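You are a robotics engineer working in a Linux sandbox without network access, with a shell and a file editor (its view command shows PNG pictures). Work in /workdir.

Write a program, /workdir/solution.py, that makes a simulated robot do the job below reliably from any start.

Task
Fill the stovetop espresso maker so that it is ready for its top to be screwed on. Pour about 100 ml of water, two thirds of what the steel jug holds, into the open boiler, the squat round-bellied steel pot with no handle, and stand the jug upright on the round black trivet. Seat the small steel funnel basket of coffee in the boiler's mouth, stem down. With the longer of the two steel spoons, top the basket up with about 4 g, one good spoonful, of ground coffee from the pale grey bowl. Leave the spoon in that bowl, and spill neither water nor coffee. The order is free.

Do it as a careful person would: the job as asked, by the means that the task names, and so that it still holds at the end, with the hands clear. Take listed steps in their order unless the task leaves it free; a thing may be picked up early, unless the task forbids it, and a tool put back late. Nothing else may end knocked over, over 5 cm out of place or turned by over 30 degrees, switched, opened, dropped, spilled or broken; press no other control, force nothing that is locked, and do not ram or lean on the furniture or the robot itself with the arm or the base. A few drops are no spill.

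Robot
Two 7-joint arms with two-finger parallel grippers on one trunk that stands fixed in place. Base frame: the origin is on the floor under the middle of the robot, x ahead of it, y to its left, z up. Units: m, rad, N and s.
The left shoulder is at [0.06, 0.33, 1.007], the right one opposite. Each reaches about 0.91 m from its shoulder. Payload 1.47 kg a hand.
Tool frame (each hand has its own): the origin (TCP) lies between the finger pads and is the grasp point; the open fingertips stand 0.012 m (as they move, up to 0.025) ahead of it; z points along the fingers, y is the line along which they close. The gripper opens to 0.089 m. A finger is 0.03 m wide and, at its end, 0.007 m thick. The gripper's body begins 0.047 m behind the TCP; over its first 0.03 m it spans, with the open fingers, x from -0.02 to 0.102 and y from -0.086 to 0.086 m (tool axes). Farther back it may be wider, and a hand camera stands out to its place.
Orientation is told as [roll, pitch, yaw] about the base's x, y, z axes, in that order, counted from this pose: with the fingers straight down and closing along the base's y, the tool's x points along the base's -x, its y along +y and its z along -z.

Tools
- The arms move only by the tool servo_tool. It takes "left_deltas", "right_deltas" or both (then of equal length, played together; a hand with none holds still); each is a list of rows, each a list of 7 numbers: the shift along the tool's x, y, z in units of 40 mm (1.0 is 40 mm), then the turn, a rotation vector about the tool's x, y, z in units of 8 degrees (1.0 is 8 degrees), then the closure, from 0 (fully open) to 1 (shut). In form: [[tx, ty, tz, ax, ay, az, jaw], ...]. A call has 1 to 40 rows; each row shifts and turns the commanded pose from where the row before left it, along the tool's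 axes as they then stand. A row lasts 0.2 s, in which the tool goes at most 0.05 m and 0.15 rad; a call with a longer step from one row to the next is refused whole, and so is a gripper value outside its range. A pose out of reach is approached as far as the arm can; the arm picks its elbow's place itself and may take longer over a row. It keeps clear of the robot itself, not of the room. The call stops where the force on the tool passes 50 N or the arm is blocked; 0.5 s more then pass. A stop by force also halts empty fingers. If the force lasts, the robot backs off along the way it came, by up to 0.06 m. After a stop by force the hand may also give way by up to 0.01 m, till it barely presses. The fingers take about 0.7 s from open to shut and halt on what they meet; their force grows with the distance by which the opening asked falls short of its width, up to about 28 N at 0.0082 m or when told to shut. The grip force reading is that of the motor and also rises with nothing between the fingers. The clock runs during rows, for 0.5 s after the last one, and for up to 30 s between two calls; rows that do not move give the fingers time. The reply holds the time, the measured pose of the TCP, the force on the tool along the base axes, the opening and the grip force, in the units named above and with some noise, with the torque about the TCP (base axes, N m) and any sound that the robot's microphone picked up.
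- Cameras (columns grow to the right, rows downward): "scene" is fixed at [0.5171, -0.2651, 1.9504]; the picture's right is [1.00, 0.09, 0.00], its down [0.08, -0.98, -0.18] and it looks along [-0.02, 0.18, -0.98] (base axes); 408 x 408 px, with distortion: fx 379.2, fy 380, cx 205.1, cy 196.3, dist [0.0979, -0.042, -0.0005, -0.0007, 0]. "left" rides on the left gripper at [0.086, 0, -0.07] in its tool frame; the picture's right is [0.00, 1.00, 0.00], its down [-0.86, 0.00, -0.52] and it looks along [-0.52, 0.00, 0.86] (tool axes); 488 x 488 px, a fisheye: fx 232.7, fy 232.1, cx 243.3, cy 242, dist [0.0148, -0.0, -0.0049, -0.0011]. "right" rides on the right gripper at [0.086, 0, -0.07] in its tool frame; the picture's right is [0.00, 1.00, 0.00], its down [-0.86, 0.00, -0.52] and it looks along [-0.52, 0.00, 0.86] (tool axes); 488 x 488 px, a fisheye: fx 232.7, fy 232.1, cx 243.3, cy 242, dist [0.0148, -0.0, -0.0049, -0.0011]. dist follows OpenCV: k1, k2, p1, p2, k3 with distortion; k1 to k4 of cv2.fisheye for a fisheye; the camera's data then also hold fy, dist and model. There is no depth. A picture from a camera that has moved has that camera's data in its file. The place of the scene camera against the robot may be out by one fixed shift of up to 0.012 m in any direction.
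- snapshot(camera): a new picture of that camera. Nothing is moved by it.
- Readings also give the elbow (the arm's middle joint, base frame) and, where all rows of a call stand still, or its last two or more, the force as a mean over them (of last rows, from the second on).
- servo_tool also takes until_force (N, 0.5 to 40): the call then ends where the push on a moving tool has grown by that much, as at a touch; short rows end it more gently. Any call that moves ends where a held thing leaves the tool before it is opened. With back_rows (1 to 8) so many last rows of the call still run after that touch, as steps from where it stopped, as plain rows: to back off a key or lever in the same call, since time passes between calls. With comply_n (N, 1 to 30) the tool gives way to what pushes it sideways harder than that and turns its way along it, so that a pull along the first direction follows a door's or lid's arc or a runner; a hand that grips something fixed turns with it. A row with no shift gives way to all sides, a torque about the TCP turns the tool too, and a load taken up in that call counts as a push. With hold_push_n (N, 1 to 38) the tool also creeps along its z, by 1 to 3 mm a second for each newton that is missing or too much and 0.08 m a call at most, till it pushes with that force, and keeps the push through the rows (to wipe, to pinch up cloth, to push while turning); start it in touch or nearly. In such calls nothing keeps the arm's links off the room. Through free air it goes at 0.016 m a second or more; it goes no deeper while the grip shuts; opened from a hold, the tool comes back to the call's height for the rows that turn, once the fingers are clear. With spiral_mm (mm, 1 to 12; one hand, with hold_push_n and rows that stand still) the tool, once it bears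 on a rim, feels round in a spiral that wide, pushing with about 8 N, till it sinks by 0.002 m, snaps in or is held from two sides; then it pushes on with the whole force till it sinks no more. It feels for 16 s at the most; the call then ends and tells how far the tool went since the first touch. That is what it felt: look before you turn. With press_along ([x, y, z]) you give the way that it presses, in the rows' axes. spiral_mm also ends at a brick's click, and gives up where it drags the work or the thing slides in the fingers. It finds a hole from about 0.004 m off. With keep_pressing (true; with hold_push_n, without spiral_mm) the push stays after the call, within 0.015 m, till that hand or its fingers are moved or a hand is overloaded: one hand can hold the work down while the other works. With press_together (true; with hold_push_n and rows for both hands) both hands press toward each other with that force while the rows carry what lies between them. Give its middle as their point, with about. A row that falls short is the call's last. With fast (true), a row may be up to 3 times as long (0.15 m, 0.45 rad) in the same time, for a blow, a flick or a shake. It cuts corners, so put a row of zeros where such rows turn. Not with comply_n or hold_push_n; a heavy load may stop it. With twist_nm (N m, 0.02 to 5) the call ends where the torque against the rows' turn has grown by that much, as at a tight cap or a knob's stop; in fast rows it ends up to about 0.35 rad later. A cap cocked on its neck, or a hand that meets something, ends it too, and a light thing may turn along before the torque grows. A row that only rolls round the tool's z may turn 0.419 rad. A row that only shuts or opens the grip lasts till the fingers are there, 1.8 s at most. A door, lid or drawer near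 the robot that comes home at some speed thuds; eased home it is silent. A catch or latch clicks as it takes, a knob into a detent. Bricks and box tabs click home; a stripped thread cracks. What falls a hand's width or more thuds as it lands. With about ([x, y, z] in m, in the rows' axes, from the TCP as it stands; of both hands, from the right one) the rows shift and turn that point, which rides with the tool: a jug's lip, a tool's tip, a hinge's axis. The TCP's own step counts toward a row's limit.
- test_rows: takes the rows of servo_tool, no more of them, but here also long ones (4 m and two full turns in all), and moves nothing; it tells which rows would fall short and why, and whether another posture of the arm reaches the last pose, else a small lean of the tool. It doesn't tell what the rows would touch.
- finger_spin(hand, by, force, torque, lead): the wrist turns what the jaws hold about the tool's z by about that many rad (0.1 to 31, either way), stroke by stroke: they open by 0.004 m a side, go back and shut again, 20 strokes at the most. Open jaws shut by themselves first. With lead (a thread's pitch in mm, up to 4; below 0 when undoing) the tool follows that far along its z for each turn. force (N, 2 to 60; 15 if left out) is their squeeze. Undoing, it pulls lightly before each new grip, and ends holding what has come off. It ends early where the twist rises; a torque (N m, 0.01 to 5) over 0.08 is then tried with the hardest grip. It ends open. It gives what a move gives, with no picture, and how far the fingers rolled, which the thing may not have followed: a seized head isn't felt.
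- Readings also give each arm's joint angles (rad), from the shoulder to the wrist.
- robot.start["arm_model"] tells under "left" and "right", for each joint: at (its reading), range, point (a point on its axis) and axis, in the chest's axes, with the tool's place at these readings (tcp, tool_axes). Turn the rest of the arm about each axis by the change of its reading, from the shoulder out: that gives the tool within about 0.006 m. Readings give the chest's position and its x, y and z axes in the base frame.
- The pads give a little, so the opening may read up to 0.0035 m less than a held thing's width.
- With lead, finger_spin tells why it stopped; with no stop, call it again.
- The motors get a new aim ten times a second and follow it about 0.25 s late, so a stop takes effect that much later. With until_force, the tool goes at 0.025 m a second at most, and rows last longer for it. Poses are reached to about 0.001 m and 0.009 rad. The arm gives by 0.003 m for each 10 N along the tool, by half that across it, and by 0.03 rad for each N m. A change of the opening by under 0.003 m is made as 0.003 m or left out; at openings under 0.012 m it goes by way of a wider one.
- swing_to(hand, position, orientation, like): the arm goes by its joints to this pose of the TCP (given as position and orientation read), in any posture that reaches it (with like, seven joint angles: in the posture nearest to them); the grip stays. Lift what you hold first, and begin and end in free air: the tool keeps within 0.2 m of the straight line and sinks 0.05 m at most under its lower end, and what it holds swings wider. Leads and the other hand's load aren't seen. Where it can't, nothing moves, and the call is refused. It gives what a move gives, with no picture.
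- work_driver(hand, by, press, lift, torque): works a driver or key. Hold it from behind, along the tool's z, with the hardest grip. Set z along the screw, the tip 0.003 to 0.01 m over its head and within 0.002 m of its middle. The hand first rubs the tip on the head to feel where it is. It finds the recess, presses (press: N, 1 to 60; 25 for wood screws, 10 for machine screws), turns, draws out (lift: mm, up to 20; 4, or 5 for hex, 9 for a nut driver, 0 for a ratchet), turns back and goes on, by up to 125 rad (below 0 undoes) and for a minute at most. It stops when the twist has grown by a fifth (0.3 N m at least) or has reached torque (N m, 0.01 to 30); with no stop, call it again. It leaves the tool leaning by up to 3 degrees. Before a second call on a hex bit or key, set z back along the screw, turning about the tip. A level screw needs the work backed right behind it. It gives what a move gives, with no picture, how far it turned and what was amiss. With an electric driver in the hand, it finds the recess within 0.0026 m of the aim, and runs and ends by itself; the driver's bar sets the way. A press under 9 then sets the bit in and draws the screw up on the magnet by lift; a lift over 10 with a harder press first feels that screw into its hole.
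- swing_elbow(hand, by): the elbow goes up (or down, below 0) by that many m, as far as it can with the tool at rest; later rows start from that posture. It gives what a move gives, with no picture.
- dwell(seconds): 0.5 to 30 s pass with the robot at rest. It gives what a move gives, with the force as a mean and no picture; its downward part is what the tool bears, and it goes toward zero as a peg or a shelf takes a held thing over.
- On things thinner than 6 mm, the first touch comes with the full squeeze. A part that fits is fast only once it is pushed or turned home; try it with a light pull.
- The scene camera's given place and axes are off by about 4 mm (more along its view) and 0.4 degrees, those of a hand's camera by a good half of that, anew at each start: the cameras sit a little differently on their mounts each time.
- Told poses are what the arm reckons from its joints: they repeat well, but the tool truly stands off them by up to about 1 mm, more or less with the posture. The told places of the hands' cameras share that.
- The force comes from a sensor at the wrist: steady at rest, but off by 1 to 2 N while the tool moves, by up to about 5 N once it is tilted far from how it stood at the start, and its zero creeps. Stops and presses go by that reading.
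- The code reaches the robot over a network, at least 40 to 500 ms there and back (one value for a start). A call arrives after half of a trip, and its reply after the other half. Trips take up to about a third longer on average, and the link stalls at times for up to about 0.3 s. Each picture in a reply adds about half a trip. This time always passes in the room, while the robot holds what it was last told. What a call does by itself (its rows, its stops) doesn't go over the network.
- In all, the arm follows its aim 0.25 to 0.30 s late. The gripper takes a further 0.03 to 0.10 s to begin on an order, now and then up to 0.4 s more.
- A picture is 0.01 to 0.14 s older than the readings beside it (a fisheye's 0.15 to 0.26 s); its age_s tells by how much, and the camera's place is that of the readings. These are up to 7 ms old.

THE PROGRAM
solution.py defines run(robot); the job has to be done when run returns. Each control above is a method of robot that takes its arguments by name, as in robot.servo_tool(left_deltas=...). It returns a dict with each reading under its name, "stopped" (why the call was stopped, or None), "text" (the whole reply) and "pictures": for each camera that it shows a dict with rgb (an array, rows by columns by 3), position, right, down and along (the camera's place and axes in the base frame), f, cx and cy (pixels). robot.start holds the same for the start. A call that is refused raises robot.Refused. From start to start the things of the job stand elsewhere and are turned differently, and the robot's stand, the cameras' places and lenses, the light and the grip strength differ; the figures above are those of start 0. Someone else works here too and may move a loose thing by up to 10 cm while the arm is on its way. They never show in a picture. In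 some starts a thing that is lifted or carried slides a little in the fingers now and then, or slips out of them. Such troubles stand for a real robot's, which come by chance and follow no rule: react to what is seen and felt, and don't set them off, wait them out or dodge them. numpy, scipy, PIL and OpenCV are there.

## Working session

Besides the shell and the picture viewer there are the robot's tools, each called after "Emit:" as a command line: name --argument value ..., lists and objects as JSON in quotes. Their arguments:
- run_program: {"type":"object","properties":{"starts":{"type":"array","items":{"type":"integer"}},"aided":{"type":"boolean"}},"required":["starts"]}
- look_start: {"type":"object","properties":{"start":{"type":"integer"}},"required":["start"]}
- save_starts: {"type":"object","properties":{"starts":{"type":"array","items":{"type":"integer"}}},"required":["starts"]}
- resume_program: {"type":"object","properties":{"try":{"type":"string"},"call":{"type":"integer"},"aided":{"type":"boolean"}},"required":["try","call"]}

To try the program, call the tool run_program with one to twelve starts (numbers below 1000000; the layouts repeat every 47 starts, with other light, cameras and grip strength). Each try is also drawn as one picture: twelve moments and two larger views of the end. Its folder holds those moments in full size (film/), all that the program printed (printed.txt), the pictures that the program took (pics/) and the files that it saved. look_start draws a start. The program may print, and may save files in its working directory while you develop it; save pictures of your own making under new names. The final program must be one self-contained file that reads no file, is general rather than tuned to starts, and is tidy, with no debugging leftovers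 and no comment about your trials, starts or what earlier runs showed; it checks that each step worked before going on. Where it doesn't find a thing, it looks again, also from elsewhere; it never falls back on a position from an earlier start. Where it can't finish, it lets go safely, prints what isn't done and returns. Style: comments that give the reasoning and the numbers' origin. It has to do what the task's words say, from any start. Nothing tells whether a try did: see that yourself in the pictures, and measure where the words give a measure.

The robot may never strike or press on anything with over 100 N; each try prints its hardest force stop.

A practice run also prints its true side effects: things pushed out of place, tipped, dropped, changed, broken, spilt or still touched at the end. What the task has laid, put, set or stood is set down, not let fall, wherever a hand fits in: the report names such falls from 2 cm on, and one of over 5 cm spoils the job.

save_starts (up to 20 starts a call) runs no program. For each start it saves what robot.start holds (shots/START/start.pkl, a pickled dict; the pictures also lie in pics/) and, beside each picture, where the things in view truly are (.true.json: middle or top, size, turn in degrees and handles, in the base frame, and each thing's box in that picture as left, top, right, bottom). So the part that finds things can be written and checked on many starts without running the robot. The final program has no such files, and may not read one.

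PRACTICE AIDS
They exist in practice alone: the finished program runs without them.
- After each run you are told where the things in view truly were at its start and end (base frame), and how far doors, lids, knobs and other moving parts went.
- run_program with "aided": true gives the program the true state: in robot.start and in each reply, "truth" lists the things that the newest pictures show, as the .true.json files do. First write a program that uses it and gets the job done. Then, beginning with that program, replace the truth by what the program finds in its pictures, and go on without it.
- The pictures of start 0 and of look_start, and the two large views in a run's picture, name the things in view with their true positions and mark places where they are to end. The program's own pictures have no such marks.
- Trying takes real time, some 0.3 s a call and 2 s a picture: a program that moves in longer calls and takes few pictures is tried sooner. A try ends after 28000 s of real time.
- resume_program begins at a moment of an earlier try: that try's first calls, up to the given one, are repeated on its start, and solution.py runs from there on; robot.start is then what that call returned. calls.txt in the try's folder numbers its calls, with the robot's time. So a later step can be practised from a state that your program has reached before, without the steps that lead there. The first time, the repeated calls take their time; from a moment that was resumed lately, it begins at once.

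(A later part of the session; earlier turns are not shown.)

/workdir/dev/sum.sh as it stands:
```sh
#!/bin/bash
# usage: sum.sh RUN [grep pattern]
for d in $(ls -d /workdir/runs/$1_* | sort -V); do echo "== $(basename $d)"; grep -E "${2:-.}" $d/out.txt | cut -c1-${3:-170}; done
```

```bash
cd /workdir; sed -n 331,640p src/d_job.py
```

```text
            for step in (blend(plan.route[0], plan.route[1], 0.5), plan.route[1], None):
                # The hand may hide a thing on the way. The spoon cannot be knocked over, so the pinch itself may be the test.
                if not self.stayed(name, self.view(arm), needed=step is None and name != 'spoon'):
                    break
                if step is None:
                    return [self.things[name] @ np.linalg.solve(planned, step) for step in plan.route[1:]]
                arm.go([step], jaw=jaw if step is plan.route[1] else 0.0)
        raise Setback(f'the {name} does not stay in its place')

    # ---- holding

    def take(self, arm, name):
        """Shut the fingers on a thing."""
        arm.grip(1.0)
        self.holder, self.held, self.origin = arm, name, self.things.pop(name)
        self.in_hand = np.linalg.solve(arm.now, self.origin)
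        self.carry([])

    def holds(self):
        least, most = HELD_GAP[self.held]
        return least < self.holder.gap < most

    def carry(self, route, **pace):
        if route:
            self.holder.go(route, **pace)
        if not self.holds():
            raise Setback(f'the {self.held} is not in the fingers (opening {self.holder.gap:.3f})')

    def inspect(self):
        """See how the held thing lies in the fingers now. Returns the view."""
        arm, view = self.holder, self.view(self.holder)
        guess = arm.now @ self.in_hand
        frame, score = fit([view], self.held, guess, SLACK[self.held], arm.now, count=800)
        self.score = score
        if score < SURE / 2:
            raise Setback(f'the {self.held} is not to be seen in the fingers')
        # Reflections and coffee blur the spoon's outline, so it has slid only if the fit is far better.
        if self.held != 'spoon' or score > agreement([view], 'spoon', guess[None], 0.001)[0] + 0.1:
            self.in_hand = np.linalg.solve(arm.now, frame)
        return view

    def deliver(self, purpose, path, step=0, sequel=None):
        """Carry what is held to a step of a path, and check the target from there. Returns the path's bearing."""
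        arm, name = self.holder, self.held
        self.park(self.other(arm))
        for _ in range(3):
            self.inspect()
            plans = self.deliveries(arm, name, self.in_hand, path)
            if sequel:
                plans = self.with_sequel(plans, lambda plan: self.deliveries(arm, name, self.in_hand, sequel, plan.angles[-1]))
            plan = self.best(purpose, plans)
            self.carry(plan.route[:1], speed=0.08, spin=0.3)
            self.carry(plan.route[1:5], speed=0.12, spin=0.45)
            self.carry(plan.route[5:5 + step], speed=0.08, spin=0.3)
            view = self.inspect()
            # The jug hides the trivet from the hand's camera; the scene camera is right above it.
            if self.stayed(path.target, self.view() if path is STANDING else view):
                return plan.note
        raise Setback(f'the {path.target} does not stay in its place')

    def set_down(self, down):
        """Lower what is held till it stands. A stop by force can be a mere jolt, so press once to be sure."""
        arm = self.holder
        for _ in range(4):
            if not arm.feel(shifted(down, -0.01 * Z), 3):
                break
            touching = arm.lift_force()
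            arm.go([shifted(arm.now, -0.0015 * Z)])
            print('press', round(arm.lift_force() - touching, 2), round(arm.now[2, 3] - down[2, 3], 4))
            if arm.lift_force() - touching > 1:
                return
        raise Setback(f'the {self.held} found nothing to stand on')

    def release(self, height, jaw=0.0):
        """Let go of a thing whose rim is then at `height`."""
        frame = self.holder.now @ self.in_hand
        self.holder.grip(jaw)
        self.things[self.held] = pose((*frame[:2, 3], height), turn(Z, bearing_of(frame[:, 0])))
        self.holder = self.held = None

    # ---- water

    def hook_plans(self, jugs):
        """Ways to take the jug from either side, for each of its frames, that lead on to the pour."""
        options = []
        for jug in jugs:
            for side in (1, -1):
                # Leaning further, the wrist would come too near the counter.
                axes = hand(bearing_of(jug[:, 0]) + side * np.pi / 2, 82 * DEG)
                # The spout makes the body reach further on its side.
                grip = pose(jug[:3, 3] - 0.003 * jug[:3, 0] + (JUG_GRIP_HEIGHT - RIM['jug']) * Z, axes)
                before = shifted(grip, -0.07 * axes[:, 2])
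                options.append(Option(0, [at_height(before, SAFE_HEIGHT), before, grip], jug))
        return self.with_sequel(
            self.plans(self.right, options, swing=True, touching=['jug']),
            lambda plan: self.deliveries(self.right, 'jug', np.linalg.solve(plan.route[-1], plan.note), POURING, plan.angles[-1]))

    def turn_jug(self):
        """Take the jug from above and turn it, just clear of the counter, so that its handle can be hooked."""
        arm, lift = self.right, 0.012 * Z

        def hooks(jug):
            return self.hook_plans([pose(jug[:3, 3], turn(Z, bearing * DEG)) for bearing in range(0, 360, 20)])

        def turns(angles, in_hand, goals):
            now = shifted(arm.chain(angles[None])[0][0], lift)
            options = [Option(goal.cost, [now, *way]) for goal in goals
                       for way in ways(now, shifted(goal.note @ np.linalg.inv(in_hand), lift))]
            return self.plans(arm, options, start=angles, load=self.load('jug', in_hand)[-2:], touching=['jug'])

        def choose(jug):
            # The rim stays 0.005 under the palm.
            grips = [pose(jug[:3, 3] - 0.042 * Z, hand(bearing_of(jug[:, 0]) + facing)) for facing in (0, np.pi)]
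            options = [Option(0, [self.overhead(arm, grip), shifted(grip, 0.085 * Z), grip]) for grip in grips]
            goals = hooks(jug)
            return self.best('turn the jug', self.with_sequel(
                self.plans(arm, options, swing=True, touching=['jug']),
                lambda plan: turns(plan.angles[-1], np.linalg.solve(plan.route[-1], jug), goals)))

        above, grip = self.approach(arm, 'jug', choose)
        arm.go([above], speed=0.05)
        if not arm.slide(grip):
            raise Setback('the fingers did not pass round the jug')
        jug = self.things['jug']
        plan = self.best('turn the jug', turns(arm.read('joint angles'), np.linalg.solve(arm.now, jug), hooks(jug)))
        self.take(arm, 'jug')
        try:
            self.carry([shifted(plan.route[0], 0.004 * Z)], speed=0.04)
            self.carry([shifted(step, 0.004 * Z) for step in plan.route[1:]], speed=0.06)
        finally:
            self.set_down(shifted(arm.now, -lift))
            self.release(jug[2, 3])
            arm.go([shifted(arm.now, 0.07 * Z)], speed=0.08)

    def lift_jug(self):
        arm = self.right
        if self.held == 'jug':
            return
        self.park(self.left)
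        self.rise(arm)
        # A cost of 2 means that two margins are used up.
        if min([plan.cost for plan in self.hook_plans([self.things['jug']])], default=np.inf) > 2:
            self.turn_jug()
        before, grip = self.approach(arm, 'jug', lambda jug: self.best('hook the jug', self.hook_plans([jug])))
        arm.go([before], speed=0.05)
        if not arm.slide(grip):
            arm.slide(before)
            raise Setback('the fingers did not pass round the jug')
        self.take(arm, 'jug')
        self.carry([shifted(arm.now, 0.02 * Z)], speed=0.05)

    def weigh(self, frame):
        """The upward force at a pose. Each move leaves the sensor off by some 0.1 N, so take several."""
        forces = []
        for _ in range(6):
            self.carry([shifted(frame, 0.008 * Z), frame], speed=0.05)
            forces.append(self.holder.lift_force())
        return np.mean(forces)

    @property
    def poured(self):
        """Millilitres in the boiler. The tilt tells it if the jug was filled as stated; the weight
        tells it in any case, but only to some 10 ml. So both count alike."""
        return (JUG_ML - self.kept + self.weighed) / 2

    def tilt_jug(self, bearing, tilt):
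        """Pour till the jug, as seen in the fingers, has stood at `tilt` degrees for long enough to run out."""
        along, up, start = POURING.steps[-2]

        def steps(*tilts):
            return self.poses(POURING._replace(steps=[(along, up, -tilt) for tilt in tilts]), bearing)

        self.carry(steps(-start), speed=0.08, spin=0.2)
        reached = -start
        try:
            for goal in (tilt - 3, tilt):
                self.carry(steps(*np.linspace(reached, max(goal, reached), 3)[1:]), spin=0.07)
                self.holder.lift_force(1.5)
                self.inspect()
                reached = tilt_of(self.holder.now @ self.in_hand) / DEG
                self.kept = min(self.kept, np.interp(reached, TILTS, KEPT_ML))
            self.holder.lift_force(1.5)
            print('tilt', round(tilt, 1), 'reached', round(reached, 1))
        finally:
            self.carry(steps(-start), spin=0.3)

    def pour(self):
        self.lift_jug()
        # Upright, the jug hides the boiler from the hand's camera.
        bearing = self.deliver('pour', POURING, step=2)
        ready = self.poses(POURING, bearing)[3]
        before, weighed = self.weigh(ready), self.weighed
        # Water cannot be taken back, so the first pour stops well short and is weighed.
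        for wanted in (0.7 * WATER_ML, WATER_ML, WATER_ML, WATER_ML):
            if self.poured > wanted - 10:
                continue
            if not self.stayed('boiler', self.inspect()):
                raise Setback('the boiler has been moved')
            self.tilt_jug(bearing, np.interp(wanted - self.poured - self.kept, -KEPT_ML, TILTS))
            back = self.poses(POURING, bearing)[3]
            self.weighed = weighed + (self.weigh(pose(back[:3, 3], ready[:3, :3])) - before) / NEWTON_PER_ML
            print('kept', round(self.kept), 'weighed', round(self.weighed), 'poured', round(self.poured))
        self.carry(self.poses(POURING, bearing)[2::-1], speed=0.08, spin=0.4)
        if self.poured < WATER_ML - 20:
            raise Setback(f'only {self.poured:.0f} ml are in the boiler')

    def unhook(self, height):
        """Let go of the standing jug and draw the finger out through the middle of its handle."""
        arm = self.holder
        self.release(height)
        level = at_height(arm.now, min(arm.now[2, 3], height + JUG_GRIP_HEIGHT - RIM['jug'] + 0.008))
        if not (arm.slide(level) and arm.slide(shifted(level, -0.07 * level[:3, 2]))):
            raise Setback('the finger is caught in the handle')

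    def stand_jug(self):
        arm = self.right
        self.lift_jug()
        bearing = self.deliver('stand the jug', STANDING)
        self.carry(self.poses(STANDING, bearing)[1:3], speed=0.1, spin=0.3)
        self.inspect()
        near, down = self.poses(STANDING, bearing)[2:]
        self.carry([blend(near, down, 0.3)], speed=0.05, spin=0.3)
        self.set_down(down)
        self.unhook(RIM['trivet'] + JUG_HEIGHT)
        self.rise(arm)
        self.stayed('jug', self.view(arm))
        if apart(self.things['jug'], at_height(self.things['trivet'], self.things['jug'][2, 3]))[0] > 0.04:
            raise Setback('the jug is not in the middle of the trivet')

    # ---- basket

    def basket_plans(self, arm, basket):
        """Ways to take the basket from any side that lead on to the boiler."""
        options = []
        for bearing in range(0, 360, 15):
            grip = pose(basket[:3, 3], turn(Z, bearing * DEG)) @ BASKET_GRIP
            before = shifted(grip, -0.06 * grip[:3, 2])
            options.append(Option(0, [at_height(before, SAFE_HEIGHT), before, grip], arm))
        return self.with_sequel(self.plans(arm, options, swing=True, touching=['basket']),
                                lambda plan: self.deliveries(arm, 'basket', np.linalg.inv(BASKET_GRIP), LODGING, plan.angles[-1]))

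    def lift_basket(self):
        if self.held == 'basket':
            return
        self.park(self.right)
        self.park(self.left)
        basket = self.things['basket']
        arm = self.best('take the basket', self.basket_plans(self.left, basket) + self.basket_plans(self.right, basket)).note
        before, grip = self.approach(arm, 'basket', lambda basket: self.best('take the basket', self.basket_plans(arm, basket)))
        arm.go([before, grip], speed=0.04)
        # It stands on its stem and tips easily, so the fingers close in small steps.
        for jaw in (0.2, 0.26, 0.3, 0.34, 0.38):
            arm.grip(jaw)
        self.things['basket'] = grip @ np.linalg.inv(BASKET_GRIP)
        self.take(arm, 'basket')

    def lodge_basket(self):
        """Lower the basket into the boiler's mouth till the fingers are on the rim, and let it sink off them."""
        self.lift_basket()
        arm = self.holder
        bearing = self.deliver('bring the basket', LODGING)
        self.carry(self.poses(LODGING, bearing)[1:2], speed=0.08)
        self.inspect()
        over, near = self.poses(LODGING, bearing)[1:]
        self.carry([over, near], speed=0.04)
        if not arm.feel(shifted(near, -0.028 * Z), 2):
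            self.carry([over], speed=0.04)
            raise Setback('the boiler is not under the basket')
        arm.grip(0.28)
        self.release(SEATED_RIM, 0.1)
        del self.things['basket']
        self.lodged = True
        arm.go([shifted(arm.now, 0.005 * Z), shifted(arm.now, 0.02 * Z - 0.05 * arm.now[:3, 2])], speed=0.05)

    def cocked(self, bearing, tilt):
        """The frame of a basket that has caught in the boiler's mouth, with its flange on the rim at a bearing."""
        middle = at_height(self.things['boiler'], SEATED_RIM)[:3, 3]
        # Its cup leans on the rim there, which brings it off the middle.
        return pose(middle + np.sin(tilt) * (FLANGE_RADIUS * Z + 0.013 * heading(bearing)), turn(Z, bearing) @ turn(Y, tilt))

    def see_basket(self):
        """How the basket lies in the boiler. One view of a ring leaves its tilt in doubt, so there are two."""
        middle = self.things['boiler'][:3, 3]
        routes = [[pose(middle + along * heading(bearing) + up * Z, hand(bearing, 25 * DEG)) for along, up in ((-0.03, 0.14), (-0.14, 0.07))]
                  for bearing in np.arange(0, 360, 30) * DEG]
        arm, plan = self.either_arm('look at the basket', lambda arm: self.plans(arm, [Option(0, route) for route in routes], swing=True))
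        arm.swing(plan)
        views = [self.view(arm)]
        arm.go(plan.route[1:])
        views.append(self.view(arm))
        fits = []
        for tilt in (0, 12, 22):
            frames = np.array([self.cocked(bearing * DEG, tilt * DEG) for bearing in range(0, 360, 15)])
            guess = frames[agreement(views, 'basket', frames, 0.003).argmax()]
            fits.append(fit(views, 'basket', guess, (0.003, 0.003, 0.002, 3 * DEG, 3 * DEG, 0)))
        frame, score = max(fits, key=lambda pair: pair[1])
        print('basket', [(round(s, 2), round(tilt_of(f) / DEG, 1)) for f, s in fits], frame[:3, 3], round(bearing_of(frame[:, 2]) / DEG))
        if score < SURE or not has_its_colours(views, 'basket', frame):
            raise Setback('the basket is not to be seen in the boiler')
        return frame

    def straighten(self, basket):
        """Take a cocked basket from above, stand it upright with its stem in the boiler, and lower it home."""
        low, tilt = bearing_of(basket[:, 2]), tilt_of(basket)
        basket = pose(basket[:3, 3], turn(Z, low) @ turn(Y, tilt))
        seat = pose((*(basket[:3, 3] - 0.013 * np.sin(tilt) * heading(low))[:2], SEATED_RIM), turn(Z, low))
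        # Raised by 0.036, the cup is over the rim and can swing upright.
        steps = [basket, at_height(basket, SEATED_RIM + 0.036), shifted(seat, 0.036 * Z), seat]
        options = []
        # The fingers close along the axis of the tilt. Best, the hand leans as the basket does.
```

```bash
cd /workdir; sed -n 641,920p src/d_job.py; cat dev/hook.py dev/r14.py dev/pre.py dev/model.sh
```

```text
        for lean in tilt - np.array([0, 12, 24, 36]) * DEG:
            # They stay 0.002 over the rim, of which they cover 0.01 to either side.
            depth = min(0.009, basket[2, 3] - RIM['boiler'] - 0.002 - 0.01 * abs(np.sin(lean)))
            for facing in (0, np.pi):
                grip = pose((0, 0, 0), turn(Y, lean - tilt)) @ pose((FLANGE_TIPS - depth) * Z, hand(facing))
                options.append(Option(tilt - lean, [shifted(basket @ grip, 0.04 * Z)] + [step @ grip for step in steps]))
        arm, plan = self.either_arm('straighten the basket', lambda arm: self.plans(
            arm, [option._replace(route=[self.overhead(arm, option.route[0]), *option.route]) for option in options],
            swing=True, touching=['boiler']))
        above, grip, raised, upright, home = plan.route[1:]
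        arm.swing(plan)
        arm.go([above], speed=0.1)
        arm.go([grip], speed=0.04)
        for jaw in (0.18, 0.22, 0.26, 1.0):
            arm.grip(jaw)
        print('regrip', arm.gap)
        try:
            # Any wider, and the fingers would have the boiler's neck.
            if HELD_GAP['basket'][0] < arm.gap < HELD_GAP['basket'][1]:
                arm.go([blend(grip, raised, 0.6), upright], speed=0.03, spin=0.3)
                arm.go([blend(upright, home, 0.1)])
                arm.feel(home, 2)
                print('home', round(arm.now[2, 3] - home[2, 3], 4))
        finally:
            arm.grip(0.12)

    def seat_basket(self):
        if not self.lodged:
            self.lodge_basket()
        for _ in range(4):
            basket = self.see_basket()
            if tilt_of(basket) < 4 * DEG and basket[2, 3] < SEATED_RIM + 0.004:
                self.things['boiler'] = pose((*basket[:2, 3], SEATED_RIM))
                return
            self.straighten(basket)
        raise Setback('the basket does not lie flat in the boiler')

    # ---- coffee

    @staticmethod
    def spoon_grip(facing, lean, side=0):
        """The hand's pose in the frame of a spoon that lies flat."""
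        axes = hand(facing * DEG, lean * DEG, side * DEG)
        # The fingertips' lowest corner goes down to the hob beside the neck.
        corner = np.array([-0.015 * np.clip(lean / 15, -1, 1), 0, 0.025])
        back = SPOON_GRIP_BACK + 0.01 * (facing != 0 or lean < 20)
        return pose((-back, 0, HOB - RIM['spoon']) - axes @ corner, axes)

    def spoon_plans(self, arm, spoons, grips):
        """Ways down to the spoon, for each of its frames and each (cost, grip). Their notes number both."""
        options = []
        for i, spoon in enumerate(spoons):
            for j, (cost, grip) in enumerate(grips):
                # On its face, the spoon has its neck on the hob and is taken further back.
                down = at_height(spoon, RIM['spoon']) @ shifted(grip, -0.018 * X * upturned(spoon))
                options.append(Option(cost, [self.overhead(arm, down), self.overhead(arm, down, down[2, 3] + 0.04), down], (i, j)))
        return self.plans(arm, options, swing=True, gap=(1 - SPOON_JAW) * OPEN_GAP, touching=['spoon'])

    def lift_spoon(self, arm, grips):
        above, down = self.approach(
            arm, 'spoon', lambda spoon: self.best('take the spoon', self.spoon_plans(arm, [spoon], grips)), SPOON_JAW)
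        arm.go([above, shifted(down, 0.018 * Z)], speed=0.08)
        arm.feel(shifted(down, -0.006 * Z), 3)
        arm.go([shifted(arm.now, 0.0007 * Z)])
        # A first pinch centres the spoon, which may roll as it is pushed; let go, it lies flat again.
        arm.grip(0.89)
        arm.grip(0.84)
        self.take(arm, 'spoon')
        self.carry([self.overhead(arm, arm.now, arm.now[2, 3] + 0.03)], speed=0.08)

    def scooping_grips(self):
        """The grips with which the left arm can scoop from the bowl and go on to the basket, each with its cost."""
        arm, grips = self.left, []
        for lean in (25, 35, 45, 55, 62):
            grip = self.spoon_grip(0, lean)
            in_hand = np.linalg.inv(grip)
            strokes = [self.poses(SCOOPING, arm.away(self.things['bowl'][:3, 3]) + bearing * DEG, in_hand)
                       for bearing in range(-60, 61, 30)]
            options = [Option(abs(lean - 35) / 100, [self.overhead(arm, stroke[0]), *stroke]) for stroke in strokes]
            plans = self.with_sequel(self.plans(arm, options, swing=True, gap=0.007, touching=['bowl', 'spoon']),
                                     lambda plan: self.deliveries(arm, 'spoon', in_hand, TIPPING, plan.angles[-1]), 3)
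            if plans:
                grips.append((min(plan.cost for plan in plans), grip))
        return grips

    def free_places(self, height):
        """Frames in which the spoon would lie clear of everything else."""
        places = []
        for x in (0.52, 0.60, 0.68):
            for y in (-0.14, -0.04, 0.06, 0.2, 0.34):
                for bearing in self.left.away(np.array([x, y])) + np.array([-50, 0, 50, 115, 180, -115]) * DEG:
                    place = pose((x, y, height) + SPOON_GRIP_BACK * heading(bearing), turn(Z, bearing))
                    if np.min(self.distances(np.array(self.load('spoon', place)), ['spoon'])) > 0.035:
                        places.append(place)
        return places

    def move_spoon(self, wanted):
        """Lay the spoon where one of the wanted grips can take it, or at least nearer to the left arm."""
        places = self.free_places(self.things['spoon'][2, 3])
        worth = [3 + 10 * np.linalg.norm(place[:2, 3] - self.left.shoulder[:2]) for place in places]
        for plan in self.spoon_plans(self.left, places, wanted):
            worth[plan.note[0]] = min(worth[plan.note[0]], plan.cost)
        # Tilted sideways the pads meet the neck askew, so that is the last resort; they would miss an upturned spoon.
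        sides = (0, -12, 12) if upturned(self.things['spoon']) else (0, -12, 12, -24, 24, -34, 34)
        grips = [(abs(lean) / 100 + abs(side) / 12, self.spoon_grip(facing, lean, side))
                 for facing in (0, 180) for lean in (-20, 0, 20, 35, 50) for side in sides]
        choices = []
        for arm in (self.left, self.right):
            picks = {}
            for pick in self.spoon_plans(arm, [self.things['spoon']], grips):
                picks.setdefault(pick.note[1], pick.cost)
            for index, cost in list(picks.items())[:3]:
                grip = (cost, grips[index][1])
                choices += [put._replace(cost=put.cost + worth[put.note[0]], note=(arm, places[put.note[0]], grip))
                            for put in self.spoon_plans(arm, places, [grip])]
        arm, place, grip = self.best('move the spoon', choices).note
        self.lift_spoon(arm, [grip])
        self.rise(arm)
        plan = self.best('lay the spoon down', self.spoon_plans(arm, [place], [grip]))
        arm.swing(plan)
        self.carry(plan.route[1:2])
        self.carry([shifted(plan.route[2], 0.015 * Z)], speed=0.08)
        arm.feel(shifted(plan.route[2], -0.006 * Z), 2)
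        self.release(place[2, 3], SPOON_JAW)
        arm.go(plan.route[1:2], speed=0.08)

    def roll_spoon_over(self):
        """Stand an upturned spoon's head on its edge, two thirds of the way over, and let it sink on to its back.

        The hand cannot go all the way round with it, as it would end under the hob.
        """
        arm, options = self.holder, []
        self.rise(arm)
        for place in self.free_places(HOB + 0.025):
            for dip, roll in ((35, 120), (35, -120), (45, 120), (45, -120)):
                down = place @ pose((0, 0, 0), turn(Y, dip * DEG) @ turn(X, roll * DEG)) @ np.linalg.inv(self.in_hand)
                away = shifted(down, -0.09 * heading(bearing_of(down[:, 2])))
                options.append(Option(dip / 100, [self.overhead(arm, down), shifted(down, 0.03 * Z), down, away]))
        plan = self.best('turn the spoon over', self.plans(arm, options, swing=True, gap=0.03))
        arm.swing(plan)
        self.carry(plan.route[1:2], speed=0.1)
        self.carry(plan.route[2:3], speed=0.04)
        self.fallen = self.held
        self.release(RIM['spoon'], 0.66)
        arm.go(plan.route[3:], speed=0.04)
        self.survey()

    def take_spoon(self):
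        """Get the spoon into the left hand, hollow side up and in a grip that can scoop."""
        for _ in range(8):
            if self.held == 'spoon':
                if not upturned(self.origin):
                    return
                self.roll_spoon_over()
            self.park(self.right)
            self.rise(self.left)
            spoon = self.things['spoon']
            # The nearer the hand lies along the handle, the less it swings as it rolls the spoon.
            wanted = [(0, self.spoon_grip(0, 62))] if upturned(spoon) else self.scooping_grips()
            if self.spoon_plans(self.left, [spoon], wanted):
                self.lift_spoon(self.left, wanted)
            else:
                self.park(self.left)
                self.move_spoon(wanted)
        raise Setback('the spoon cannot be brought within reach')

    def heaped(self):
        """Whether there is coffee on the spoon."""
        view = self.inspect()
        head = self.holder.now @ self.in_hand
        points = sheet(head, 0.03, 0.001)
        local = (points - head[:3, 3]) @ head[:3, :3]
        share = is_coffee(view.sample(points).astype(float))[np.hypot(local[..., 0] / 0.027, local[..., 1] / 0.017) < 1].mean()
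        print('heap', round(share, 2))
        return share > HEAPED

    def scoop(self):
        stroke = self.poses(SCOOPING, self.deliver('scoop', SCOOPING, sequel=TIPPING))
        self.carry(stroke[1:2], speed=0.1)
        self.carry(stroke[2:], speed=0.03, spin=0.25)
        if not self.heaped():
            raise Setback('the spoon came up empty')

    def tip_in(self):
        path = self.poses(TIPPING, self.deliver('empty the spoon', TIPPING))
        self.carry(path[1:3], speed=0.06)
        self.tipped = True
        self.carry(path[3:], speed=0.03, spin=0.2)
        self.carry([path[1], path[0]], speed=0.08)
        if self.heaped():
            raise Setback('the coffee has stayed on the spoon')

    def top_up(self):
        self.take_spoon()
        if not self.heaped() and not self.tipped:
            self.scoop()
        self.tip_in()

    def leave_spoon(self):
        arm = self.left
        self.take_spoon()
        self.carry(self.poses(LEAVING, self.deliver('leave the spoon', LEAVING))[1:], speed=0.04)
        laid = arm.now @ self.in_hand
        self.release(RIM['spoon'], 0.8)
        del self.things['spoon']
        arm.go([self.overhead(arm, arm.now, arm.now[2, 3] + 0.05)], speed=0.05)
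        arm.grip(0.0)
        score = fit([self.view(arm)], 'spoon', laid, (0.005, 0.005, 0.003, 8 * DEG, 4 * DEG, 5 * DEG))[1]
        print('left', round(score, 2))
        if score < 0.75 * SURE:
            self.fallen = 'spoon'
            raise Setback('the spoon is not to be seen in the bowl')

    # ---- setbacks

    def put_back(self):
        """Return what is held to where it stood."""
        arm, name = self.holder, self.held
        down, up = self.origin @ np.linalg.inv(self.in_hand), self.overhead(arm, arm.now)
        options = [Option(0, [up, *way, shifted(down, 0.025 * Z)]) for way in ways(up, self.overhead(arm, down))]
        plans = self.plans(arm, options, gap=arm.gap, load=self.load(name, self.in_hand), touching=[name])
        self.carry(self.best(f'put the {name} back', plans).route, speed=0.1, spin=0.4)
        self.set_down(down)
        self.release(self.origin[2, 3])
        self.withdraw(arm)

    def withdraw(self, arm):
        """Take an empty hand up. A finger that may be in the jug's handle is first drawn out along itself."""
        if 'jug' in self.things and apart(arm.now, shifted(self.things['jug'], -0.04 * Z))[0] < 0.05:
            arm.slide(shifted(arm.now, -0.07 * arm.now[:3, 2]))
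        self.rise(arm)

    def recover(self, regrip):
        """Get back to a known state: empty hands open and up, and all things found anew."""
        if self.held and not self.holds():
            self.fallen = self.held
            self.release(self.origin[2, 3])
        if self.held and regrip:
            self.put_back()
        for arm in (self.left, self.right):
            if arm is not self.holder:
                self.withdraw(arm)
        self.survey()

    def attempt(self, step):
        """Do a step, with up to four more tries; the later ones with a new grip. Tells whether it worked."""
        for count in range(5):
            self.variety = 0.2 * count
            try:
                if count:
                    self.recover(regrip=count > 2)
                step()
                return True
            except (Setback, self.robot.Refused) as setback:
                print(f'Setback: {setback}.')
        return False

    def finish(self):
        """Leave both hands empty and clear."""
        if self.held and self.holds():
            self.put_back()
        elif self.held:
            self.release(self.origin[2, 3])
        for arm in (self.left, self.right):
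            self.withdraw(arm)
            self.park(arm)


def run(robot):
    job = Job(robot)
    # The water has to go in before the basket, and a basket is best filled where it cannot tip.
    steps = [('find the things', job.survey), ('pour the water', job.pour), ('stand the jug on the trivet', job.stand_jug),
             ('seat the basket', job.seat_basket), ('top up the coffee', job.top_up), ('leave the spoon in the bowl', job.leave_spoon)]
    while steps and job.attempt(steps[0][1]):
        del steps[0]
    job.attempt(job.finish)
    print('Not done: ' + '; '.join(task for task, _ in steps) + '.' if steps else 'The espresso maker is ready for its top.')

# ================= development hook (not part of the final program)
import pickle as _pk, time as _tm, traceback as _tb
np.set_printoptions(precision=4, suppress=True, linewidth=170)
_NAMES = {'jug': 'steel milk jug', 'boiler': 'moka pot', 'basket': 'coffee funnel basket', 'bowl': 'cereal bowl', 'trivet': 'trivet', 'spoon': 'spoon'}
_TRUTH, _LOG, _T, _OUT = {}, [], [0.0], []
_print = print
def _say(*a):
    _OUT.append(' '.join(str(x) for x in a))
    if globals().get('_LOUD'): _print(*a)
print = _say
def _true(name):
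    t = _TRUTH.get(_NAMES[name])
    if t is None: return None
    c = np.array(t.get('top', t.get('centre')), float); yaw = t['yaw'] * DEG
    if name == 'jug': return pose((*(c - 0.0185 * heading(yaw))[:2], c[2] + 0.055), turn(Z, yaw))
    if name == 'spoon': return pose((*(c + 0.065 * heading(yaw))[:2], RIM[name]), turn(Z, yaw))
    return pose((*c[:2], RIM[name]))
class _Spy:
    def __init__(s, robot):
        s.r = robot; s.start = robot.start; s.Refused = robot.Refused; s.last = robot.start; s.n = 0; s.note(robot.start)
        _LOG.append(dict(tag='start', start={k: v for k, v in robot.start.items()}))
    def note(s, r):
        for t in r.get('truth') or []: _TRUTH[t['name']] = t
    def __getattr__(s, name):
        def call(**kw):
            r = getattr(s.r, name)(**kw); s.note(r); s.n += 1
            if name == 'snapshot':
                st = [f.name for f in _tb.extract_stack() if f.name not in ('call', 'g', 'view', 'run', '<module>', '_run', '_run_code', '_run_module_code', '_look', '_inspect', 'attempt')][-3:]
                _LOG.append(dict(tag='/'.join(st), n=s.n, cam=kw['camera'], pic=r['pictures'][kw['camera']], truth=dict(_TRUTH), fresh=[t['name'] for t in r.get('truth') or []],
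                                 reply={k: v for k, v in s.last.items() if k not in ('pictures', 'truth', 'text')}))
            else:
                s.last = r; _T[0] = r['time']
                if r['stopped'] and 'as much as was asked' not in r['stopped']: print(f'   [{s.n} t={r["time"]}] stopped:', r['stopped'][:110])
            return r
        return call
def _trace(cls, names):
    for n in names:
        def wrapf(f, n=n):
            def g(self, *a, **k):
                t = _tm.time(); r = f(self, *a, **k)
                _say(f'[{getattr(self.robot, "n", 0)} t={_T[0]:.0f}] {n} ({_tm.time() - t:.0f}s real)'); return r
            return g
        if hasattr(cls, n): setattr(cls, n, wrapf(getattr(cls, n)))
if not globals().get("_QUIET"): _trace(Job, ['survey', 'turn_jug', 'move_spoon', 'roll_spoon_over', 'lift_jug', 'pour', 'stand_jug', 'lodge_basket', 'straighten', 'seat_basket', 'lift_spoon', 'scoop', 'tip_in', 'leave_spoon', 'recover'])
_find, _insp = Job.find, Job.inspect
def _tfind(self, name, views, guess, reach):
    R = _find(self, name, views, guess, reach); F = R[0]; T = _true(name); s = ''
    if F is not None and T is not None:
        s = 'err %.1f,%.1f' % tuple((F - T)[:2, 3] * 1000) + (' %.1fd' % (wrap(bearing_of(F[:, 0]) - bearing_of(T[:, 0])) / DEG) if name in HEADED else '')
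    if F is not None and reach < 0.2: s += ' moved %.1f' % (apart(F, guess)[0] * 1000)
    _LOG[-1].setdefault('found', {})[name] = (guess, F)
    _OUT.append(f'  find {self.robot.n} {_LOG[-1]["tag"]} {name} {"NONE" if F is None else s} {getattr(locate, "scores", [])[:3]}'); return R
def _inspect(self):
    old = self.in_hand; _LOG[-1]['dummy'] = 0
    try: return _insp(self)
    finally:
        _LOG[-1]['in_hand'] = (self.held, old, self.in_hand); t = _TRUTH.get(_NAMES[self.held]); F = self.holder.now @ self.in_hand; s = ''
        if t and 'centre' in t:
            c = F @ {'jug': (0.0185, 0, -0.055, 1), 'basket': (0, 0, -0.031, 1), 'spoon': (-0.065, 0, -0.005, 1)}[self.held]
            s = f'err {((c[:3] - t["centre"]) @ self.holder.now[:3, :3] * 1000).round(1)} tilt {np.arccos(min(F[2, 2], 1)) / DEG:.1f}/{t["tilt"]}'
        d = apart(old, self.in_hand)
        _OUT.append(f'  inspect {self.robot.n} {_LOG[-1]["tag"]} {self.held} ({getattr(self, "score", 0):.2f}) change {d[0] * 1000:.1f}mm {d[1] / DEG:.1f}d gap {self.holder.gap} {s}')
Job.find, Job.inspect = _tfind, _inspect
_best = Job.best
def _tbest(purpose, plans):
    r = _best(purpose, plans)
    if purpose != 'park': _OUT.append(f'   plan {purpose}: cost {r.cost:.2f} ' + ('' if r.angles is None else f'q {r.angles[0].round(1)} -> {r.angles[-1].round(1)}'))
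    return r
Job.best = staticmethod(_tbest)
_run = run
def run(robot):
    spy = _Spy(robot)
    try: _run(spy)
    except Exception: _OUT.append(_tb.format_exc()); _print(_tb.format_exc().strip().split('\n')[-1][:150])
    finally:
        if getattr(robot, 'fake', False) is not True: _pk.dump(_LOG, open('log.pkl', 'wb')); open('out.txt', 'w').write('\n'.join(_OUT))
def _run(robot):
    job=_resumed(robot); job.lodged=True; del job.things['basket']; job.things['boiler']=at_height(job.things['boiler'],SEATED_RIM); job.fallen='spoon'
    job.things['jug']=_true('jug')
    job.survey()
    job.attempt(job.top_up) and job.attempt(job.leave_spoon); job.attempt(job.finish)

def _resumed(robot):
    robot.start.setdefault('arm_model', _MODEL)
    robot.start['pictures'] = {c: robot.snapshot(camera=c)['pictures'][c] for c in ('scene', 'left', 'right')}
    job = Job(robot)
    for n in BULK:
        if _true(n) is not None: job.things[n] = _true(n)
    return job
#!/bin/bash
# writes dev/model.py with the arm model of a start (resumed runs may lack it)
python - "$1" <<'P'
import pickle,sys
s=pickle.load(open(f'/workdir/shots/{int(sys.argv[1])%47}/start.pkl','rb'))
open('/workdir/dev/model.py','w').write('\n_MODEL = '+repr(s['arm_model'])+'\n')
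P
```

Emit:
resume_program --try "038_start21" --call 176 --aided true

```text
start 21: the program ran to its end; ended at 801 s after 177 calls; force stops 0; side effects: none; picture: runs/051_start21/film.png
truly, at the start (base frame, m): steel milk jug middle [0.51, -0.231, 0.965], turned 18.0 degrees; espresso maker boiler middle [0.553, -0.071, 0.944], turned 28.0 degrees; trivet top [0.709, -0.382, 0.928], turned 101.0 degrees; coffee funnel basket middle [0.402, 0.103, 0.941], turned -141.0 degrees; moka pot top [0.553, -0.071, 0.914], turned 28.0 degrees; spoon middle [0.767, -0.123, 0.921], turned -83.0 degrees; cereal bowl middle [0.804, 0.067, 0.942], turned -73.0 degrees
truly, at the end (base frame, m): steel milk jug middle [0.698, -0.365, 0.983], turned 119.0 degrees; espresso maker boiler middle [0.553, -0.071, 0.944], turned 28.0 degrees; trivet top [0.709, -0.382, 0.928], turned 101.0 degrees; coffee funnel basket middle [0.554, -0.072, 0.948], turned -103.0 degrees; moka pot top [0.553, -0.071, 0.914], turned 28.0 degrees; spoon middle [0.538, 0.304, 0.919], turned 73.0 degrees; cereal bowl middle [0.804, 0.067, 0.942], turned -73.0 degrees
truly, parts that move: espresso maker lid turns from 0 (shut) to 108 (open) degrees: -0 at the start, -0 to -0 on the way, -0 at the end; oven temperature dial turns from 0 (shut) to 260 (open) degrees: 0 at the start, 0 to 0 on the way, 0 at the end; oven mode dial turns from 0 (shut) to 270 (open) degrees: 0 at the start, 0 to 0 on the way, 0 at the end; swing-top jar clasp turns from 0 (shut) to 75 (open) degrees: 33 at the start, 33 to 33 on the way, 33 at the end; timer start key slides from 0 (shut) to 2 (open) mm: -0 at the start, -0 to -0 on the way, -0 at the end
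```

```bash
cd /workdir; cat runs/051_start21/printed.txt | tail -5; dev/sum.sh 051 'spoon|heap|left |Setback|Error|stopped|Trace' 150 | head -60; tail -5 runs/051_start21/out.txt; tail -5 runs/051_start21/calls.txt
```

```text
== 051_start21
  find 18 _run_module_as_main/survey/tour spoon err -4.8,1.7 -3.5d [0.45, 0.41, 0.18]
  find 18 _run_module_as_main/survey/tour spoon err 1.2,1.2 0.5d [0.57, 0.49, 0.29]
   plan take the spoon: cost 0.57 q [ 0.2  0.5  0.2  1.2  1.   1.1 -1.6] -> [ 0.2  0.7  0.3  1.4  1.1  0.9 -1.9]
  find 21 take_spoon/lift_spoon/approach spoon err -0.2,-1.1 0.1d moved 2.7 [0.61, 0.53, 0.31]
  find 23 take_spoon/lift_spoon/approach spoon err -0.3,-0.4 -0.1d moved 0.7 [0.6, 0.52, 0.31]
  find 25 take_spoon/lift_spoon/approach spoon err 0.2,-0.3 -0.0d moved 0.5 [0.63, 0.55, 0.25]
[32 t=416] lift_spoon (38s real)
   plan turn the spoon over: cost 0.59 q [-0.2  0.1 -0.   1.8  1.   1.7  0.4] -> [-0.3  0.3 -0.1  1.8  1.   1.7  0.1]
  find 53 roll_spoon_over/survey/tour bowl err 3.9,2.9 [0.69, 0.61, 0.23]
  find 53 roll_spoon_over/survey/tour trivet err -0.9,3.9 [0.47]
  find 53 roll_spoon_over/survey/tour jug err 0.4,1.7 0.2d [0.56, 0.48, 0.26]
  find 53 roll_spoon_over/survey/tour boiler err 0.8,-0.1 [0.75, 0.67]
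  find 53 roll_spoon_over/survey/tour spoon err 1.6,1.9 1.7d [0.38, 0.36, 0.21]
  find 53 roll_spoon_over/survey/tour spoon NONE [0.3, 0.26, 0.26]
[53 t=462] roll_spoon_over (87s real)
   plan take the spoon: cost 1.23 q [-0.3  0.1  0.   1.7  1.   1.7 -2. ] -> [-0.3  0.3  0.   2.   1.   1.4 -2.3]
  find 56 take_spoon/lift_spoon/approach spoon err 1.7,0.8 1.5d moved 1.1 [0.57, 0.49, 0.24]
  find 58 take_spoon/lift_spoon/approach spoon err 1.6,0.9 0.7d moved 0.2 [0.53, 0.45, 0.32]
  find 60 take_spoon/lift_spoon/approach spoon err 1.4,0.4 0.4d moved 0.6 [0.41, 0.32, 0.31]
[67 t=504] lift_spoon (41s real)
  inspect 68 top_up/heaped/inspect spoon (0.40) change 0.0mm 0.0d gap 0.0076 err [ 0.8 -0.1 -1.4] tilt 0.0/12
heap 0.0
  inspect 69 scoop/deliver/inspect spoon (0.39) change 0.0mm 0.0d gap 0.0076 err [ 1.6 -0.1 -1.8] tilt 0.0/12
  inspect 72 scoop/deliver/inspect spoon (0.32) change 0.0mm 0.0d gap 0.0076 err [ 2.3 -1.4 -1.7] tilt 0.1/13
  inspect 75 scoop/heaped/inspect spoon (0.36) change 3.4mm 2.6d gap 0.0072 err [ 1.9 -1.6 -2.1] tilt 1.9/18
heap 0.99
  inspect 76 tip_in/deliver/inspect spoon (0.37) change 0.0mm 0.0d gap 0.0072 err [ 1.9 -1.6 -2.1] tilt 1.9/18
   plan empty the spoon: cost 0.23 q [-0.   0.4  0.3  1.7  1.2  0.4 -1.6] -> [0.1 0.6 0.5 1.  0.4 1.6 0.4]
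  inspect 79 tip_in/deliver/inspect spoon (0.35) change 0.0mm 0.0d gap 0.0072 err [ 1.6 -1.3 -2.4] tilt 0.1/25
  inspect 84 tip_in/heaped/inspect spoon (0.35) change 13.9mm 7.0d gap 0.0068 err [ 6.1 -2.2 -6.8] tilt 6.8/26
heap 0.31
Setback: the coffee has stayed on the spoon.
  inspect 92 top_up/heaped/inspect spoon (0.40) change 0.0mm 0.0d gap 0.0068 err [ 6.1 -2.2 -6.8] tilt 6.8/26
heap 0.32
  inspect 94 tip_in/deliver/inspect spoon (0.41) change 0.0mm 0.0d gap 0.0068 err [ 6.1 -2.2 -6.8] tilt 6.8/26
   plan empty the spoon: cost 0.38 q [-0.1 -0.1  0.4  2.2  1.2  0.9 -1.8] -> [-0.1  0.6  0.8  1.2  0.3  1.5  0.6]
  inspect 97 tip_in/deliver/inspect spoon (0.29) change 13.7mm 7.7d gap 0.0068 err [11.4 -0.1 -6.4] tilt 7.4/28
Setback: the spoon is not in the fingers (opening 0.002).
  find 113 recover/survey/tour spoon err -1.5,-4.8 -1.5d [0.37, 0.18, 0.16]
  find 113 recover/survey/tour spoon err 0.0,1.7 -0.6d [0.48, 0.29, 0.23]
   plan take the spoon: cost 0.33 q [-0.3 -0.2  0.5  2.1  1.2  1.3 -1.8] -> [-0.2  0.1  0.5  2.3  1.4  1.  -2.3]
  find 116 take_spoon/lift_spoon/approach spoon err 0.2,2.7 -0.0d moved 1.0 [0.52, 0.44, 0.28]
  find 118 take_spoon/lift_spoon/approach spoon err 0.3,1.6 -0.1d moved 1.1 [0.49, 0.41, 0.33]
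  find 120 take_spoon/lift_spoon/approach spoon err 0.8,1.2 0.6d moved 0.6 [0.51, 0.43, 0.29]
[127 t=648] lift_spoon (43s real)
   plan turn the spoon over: cost 0.63 q [ 0.4  0.   0.1  1.8 -1.   1.7 -0.4] -> [ 0.5  0.3  0.2  1.9 -0.9  1.7 -0.1]
  find 148 roll_spoon_over/survey/tour bowl err 4.2,2.5 [0.69, 0.61, 0.25]
  find 148 roll_spoon_over/survey/tour trivet err -0.6,3.8 [0.46]
  find 148 roll_spoon_over/survey/tour jug err 0.7,1.3 0.5d [0.56, 0.48, 0.25]
  find 148 roll_spoon_over/survey/tour boiler err 1.0,-0.3 [0.72, 0.64]
  find 148 roll_spoon_over/survey/tour spoon err 273.1,303.4 -104.6d [0.45, 0.38, 0.36]
  find 148 roll_spoon_over/survey/tour spoon err 281.7,322.3 -100.5d [0.4, 0.36, 0.36]
[148 t=695] roll_spoon_over (92s real)
Setback: there is no way to move the spoon.
  find 162 recover/survey/tour spoon err 273.0,303.8 -106.6d [0.52, 0.44, 0.38]
  find 162 recover/survey/tour spoon err 281.5,323.5 -104.0d [0.41, 0.35, 0.34]
Setback: there is no way to move the spoon.
  find 176 recover/survey/tour spoon err 273.5,304.0 -103.8d [0.53, 0.45, 0.38]
  find 176 recover/survey/tour spoon err 281.3,323.5 -96.8d [0.41, 0.35, 0.34]
  find 176 recover/survey/tour spoon err 273.5,304.0 -103.8d [0.53, 0.45, 0.38]
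  find 176 recover/survey/tour spoon err 281.3,323.5 -96.8d [0.41, 0.35, 0.34]
[176 t=781] survey (58s real)
[176 t=781] recover (58s real)
Setback: there is no way to move the spoon.349 778.8 s swing_to
350 779.3 s snapshot
351 781.4 s swing_to
352 781.8 s snapshot
353 801.2 s swing_to
```

View /workdir/runs/051_start21/film.png

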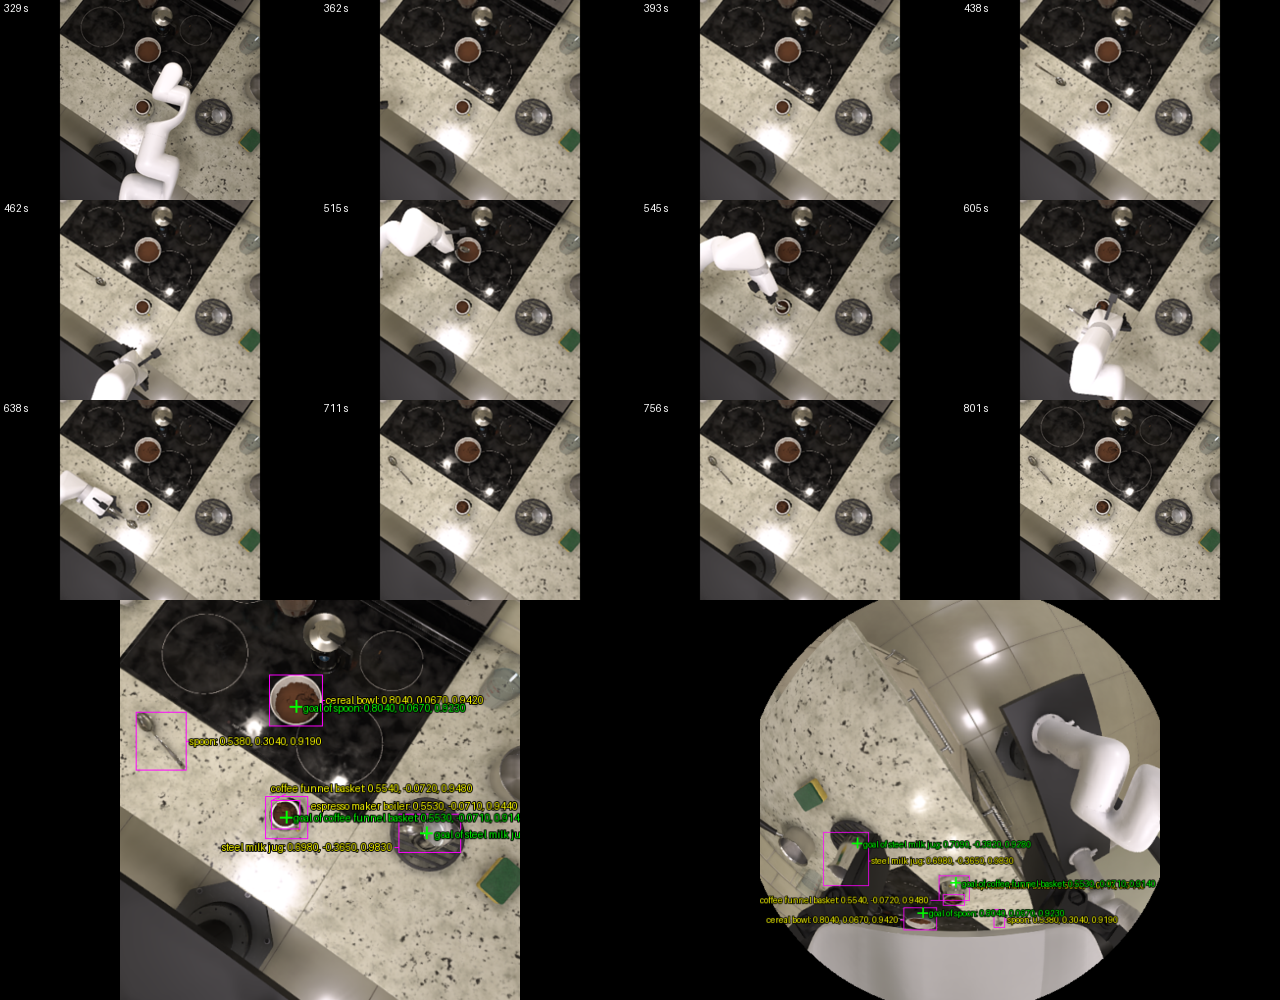

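```bash
cd /workdir; cat dev/lib.py dev/mont.py | head -80; ls runs/051_start21 runs/051_start21/pics | head -40
```

```text
import sys,pickle,glob,json,numpy as np,cv2
sys.path.insert(0,'/workdir/dev')
from mont import montage
import fake
G=fake.load(); globals().update({k:v for k,v in G.items() if not k.startswith('__') and k!='print'})
def log(run): return pickle.load(open((glob.glob(f'/workdir/runs/{run}/log.pkl') or glob.glob(f'/workdir/runs/{run}*/log.pkl'))[0],'rb'))
def true(e,name):
    G['_TRUTH'].clear(); G['_TRUTH'].update(e['truth']); return G['_true'](name)
def bgr(im): return np.ascontiguousarray(im[...,::-1])
import sys, cv2, numpy as np
def montage(files, out, cols, scale=1.0, labels=None):
    ims=[]
    for i,f in enumerate(files):
        im=cv2.imread(f) if isinstance(f,str) else f.copy()
        if im is None: continue
        im=cv2.resize(im,None,fx=scale,fy=scale,interpolation=cv2.INTER_CUBIC)
        if labels: cv2.putText(im,str(labels[i]),(4,18),0,0.6,(0,255,255),2)
        ims.append(im)
    h=max(i.shape[0] for i in ims); w=max(i.shape[1] for i in ims)
    rows=(len(ims)+cols-1)//cols
    M=np.zeros((rows*h,cols*w,3),np.uint8)
    for k,im in enumerate(ims):
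        M[k//cols*h:k//cols*h+im.shape[0],k%cols*w:k%cols*w+im.shape[1]]=im
    cv2.imwrite(out,M)
runs/051_start21:
calls.txt
film
film.png
log.pkl
out.txt
pics
printed.txt
solution.py

runs/051_start21/pics:
212_right.json
212_right.png
213_scene.json
213_scene.png
214_left.json
214_left.png
215_right.json
215_right.png
219_left.json
219_left.png
221_left.json
221_left.png
223_left.json
223_left.png
227_right.json
227_right.png
229_right.json
229_right.png
231_right.json
231_right.png
235_left.json
235_left.png
237_left.json
237_left.png
239_left.json
239_left.png
258_left.json
258_left.png
260_left.json
```

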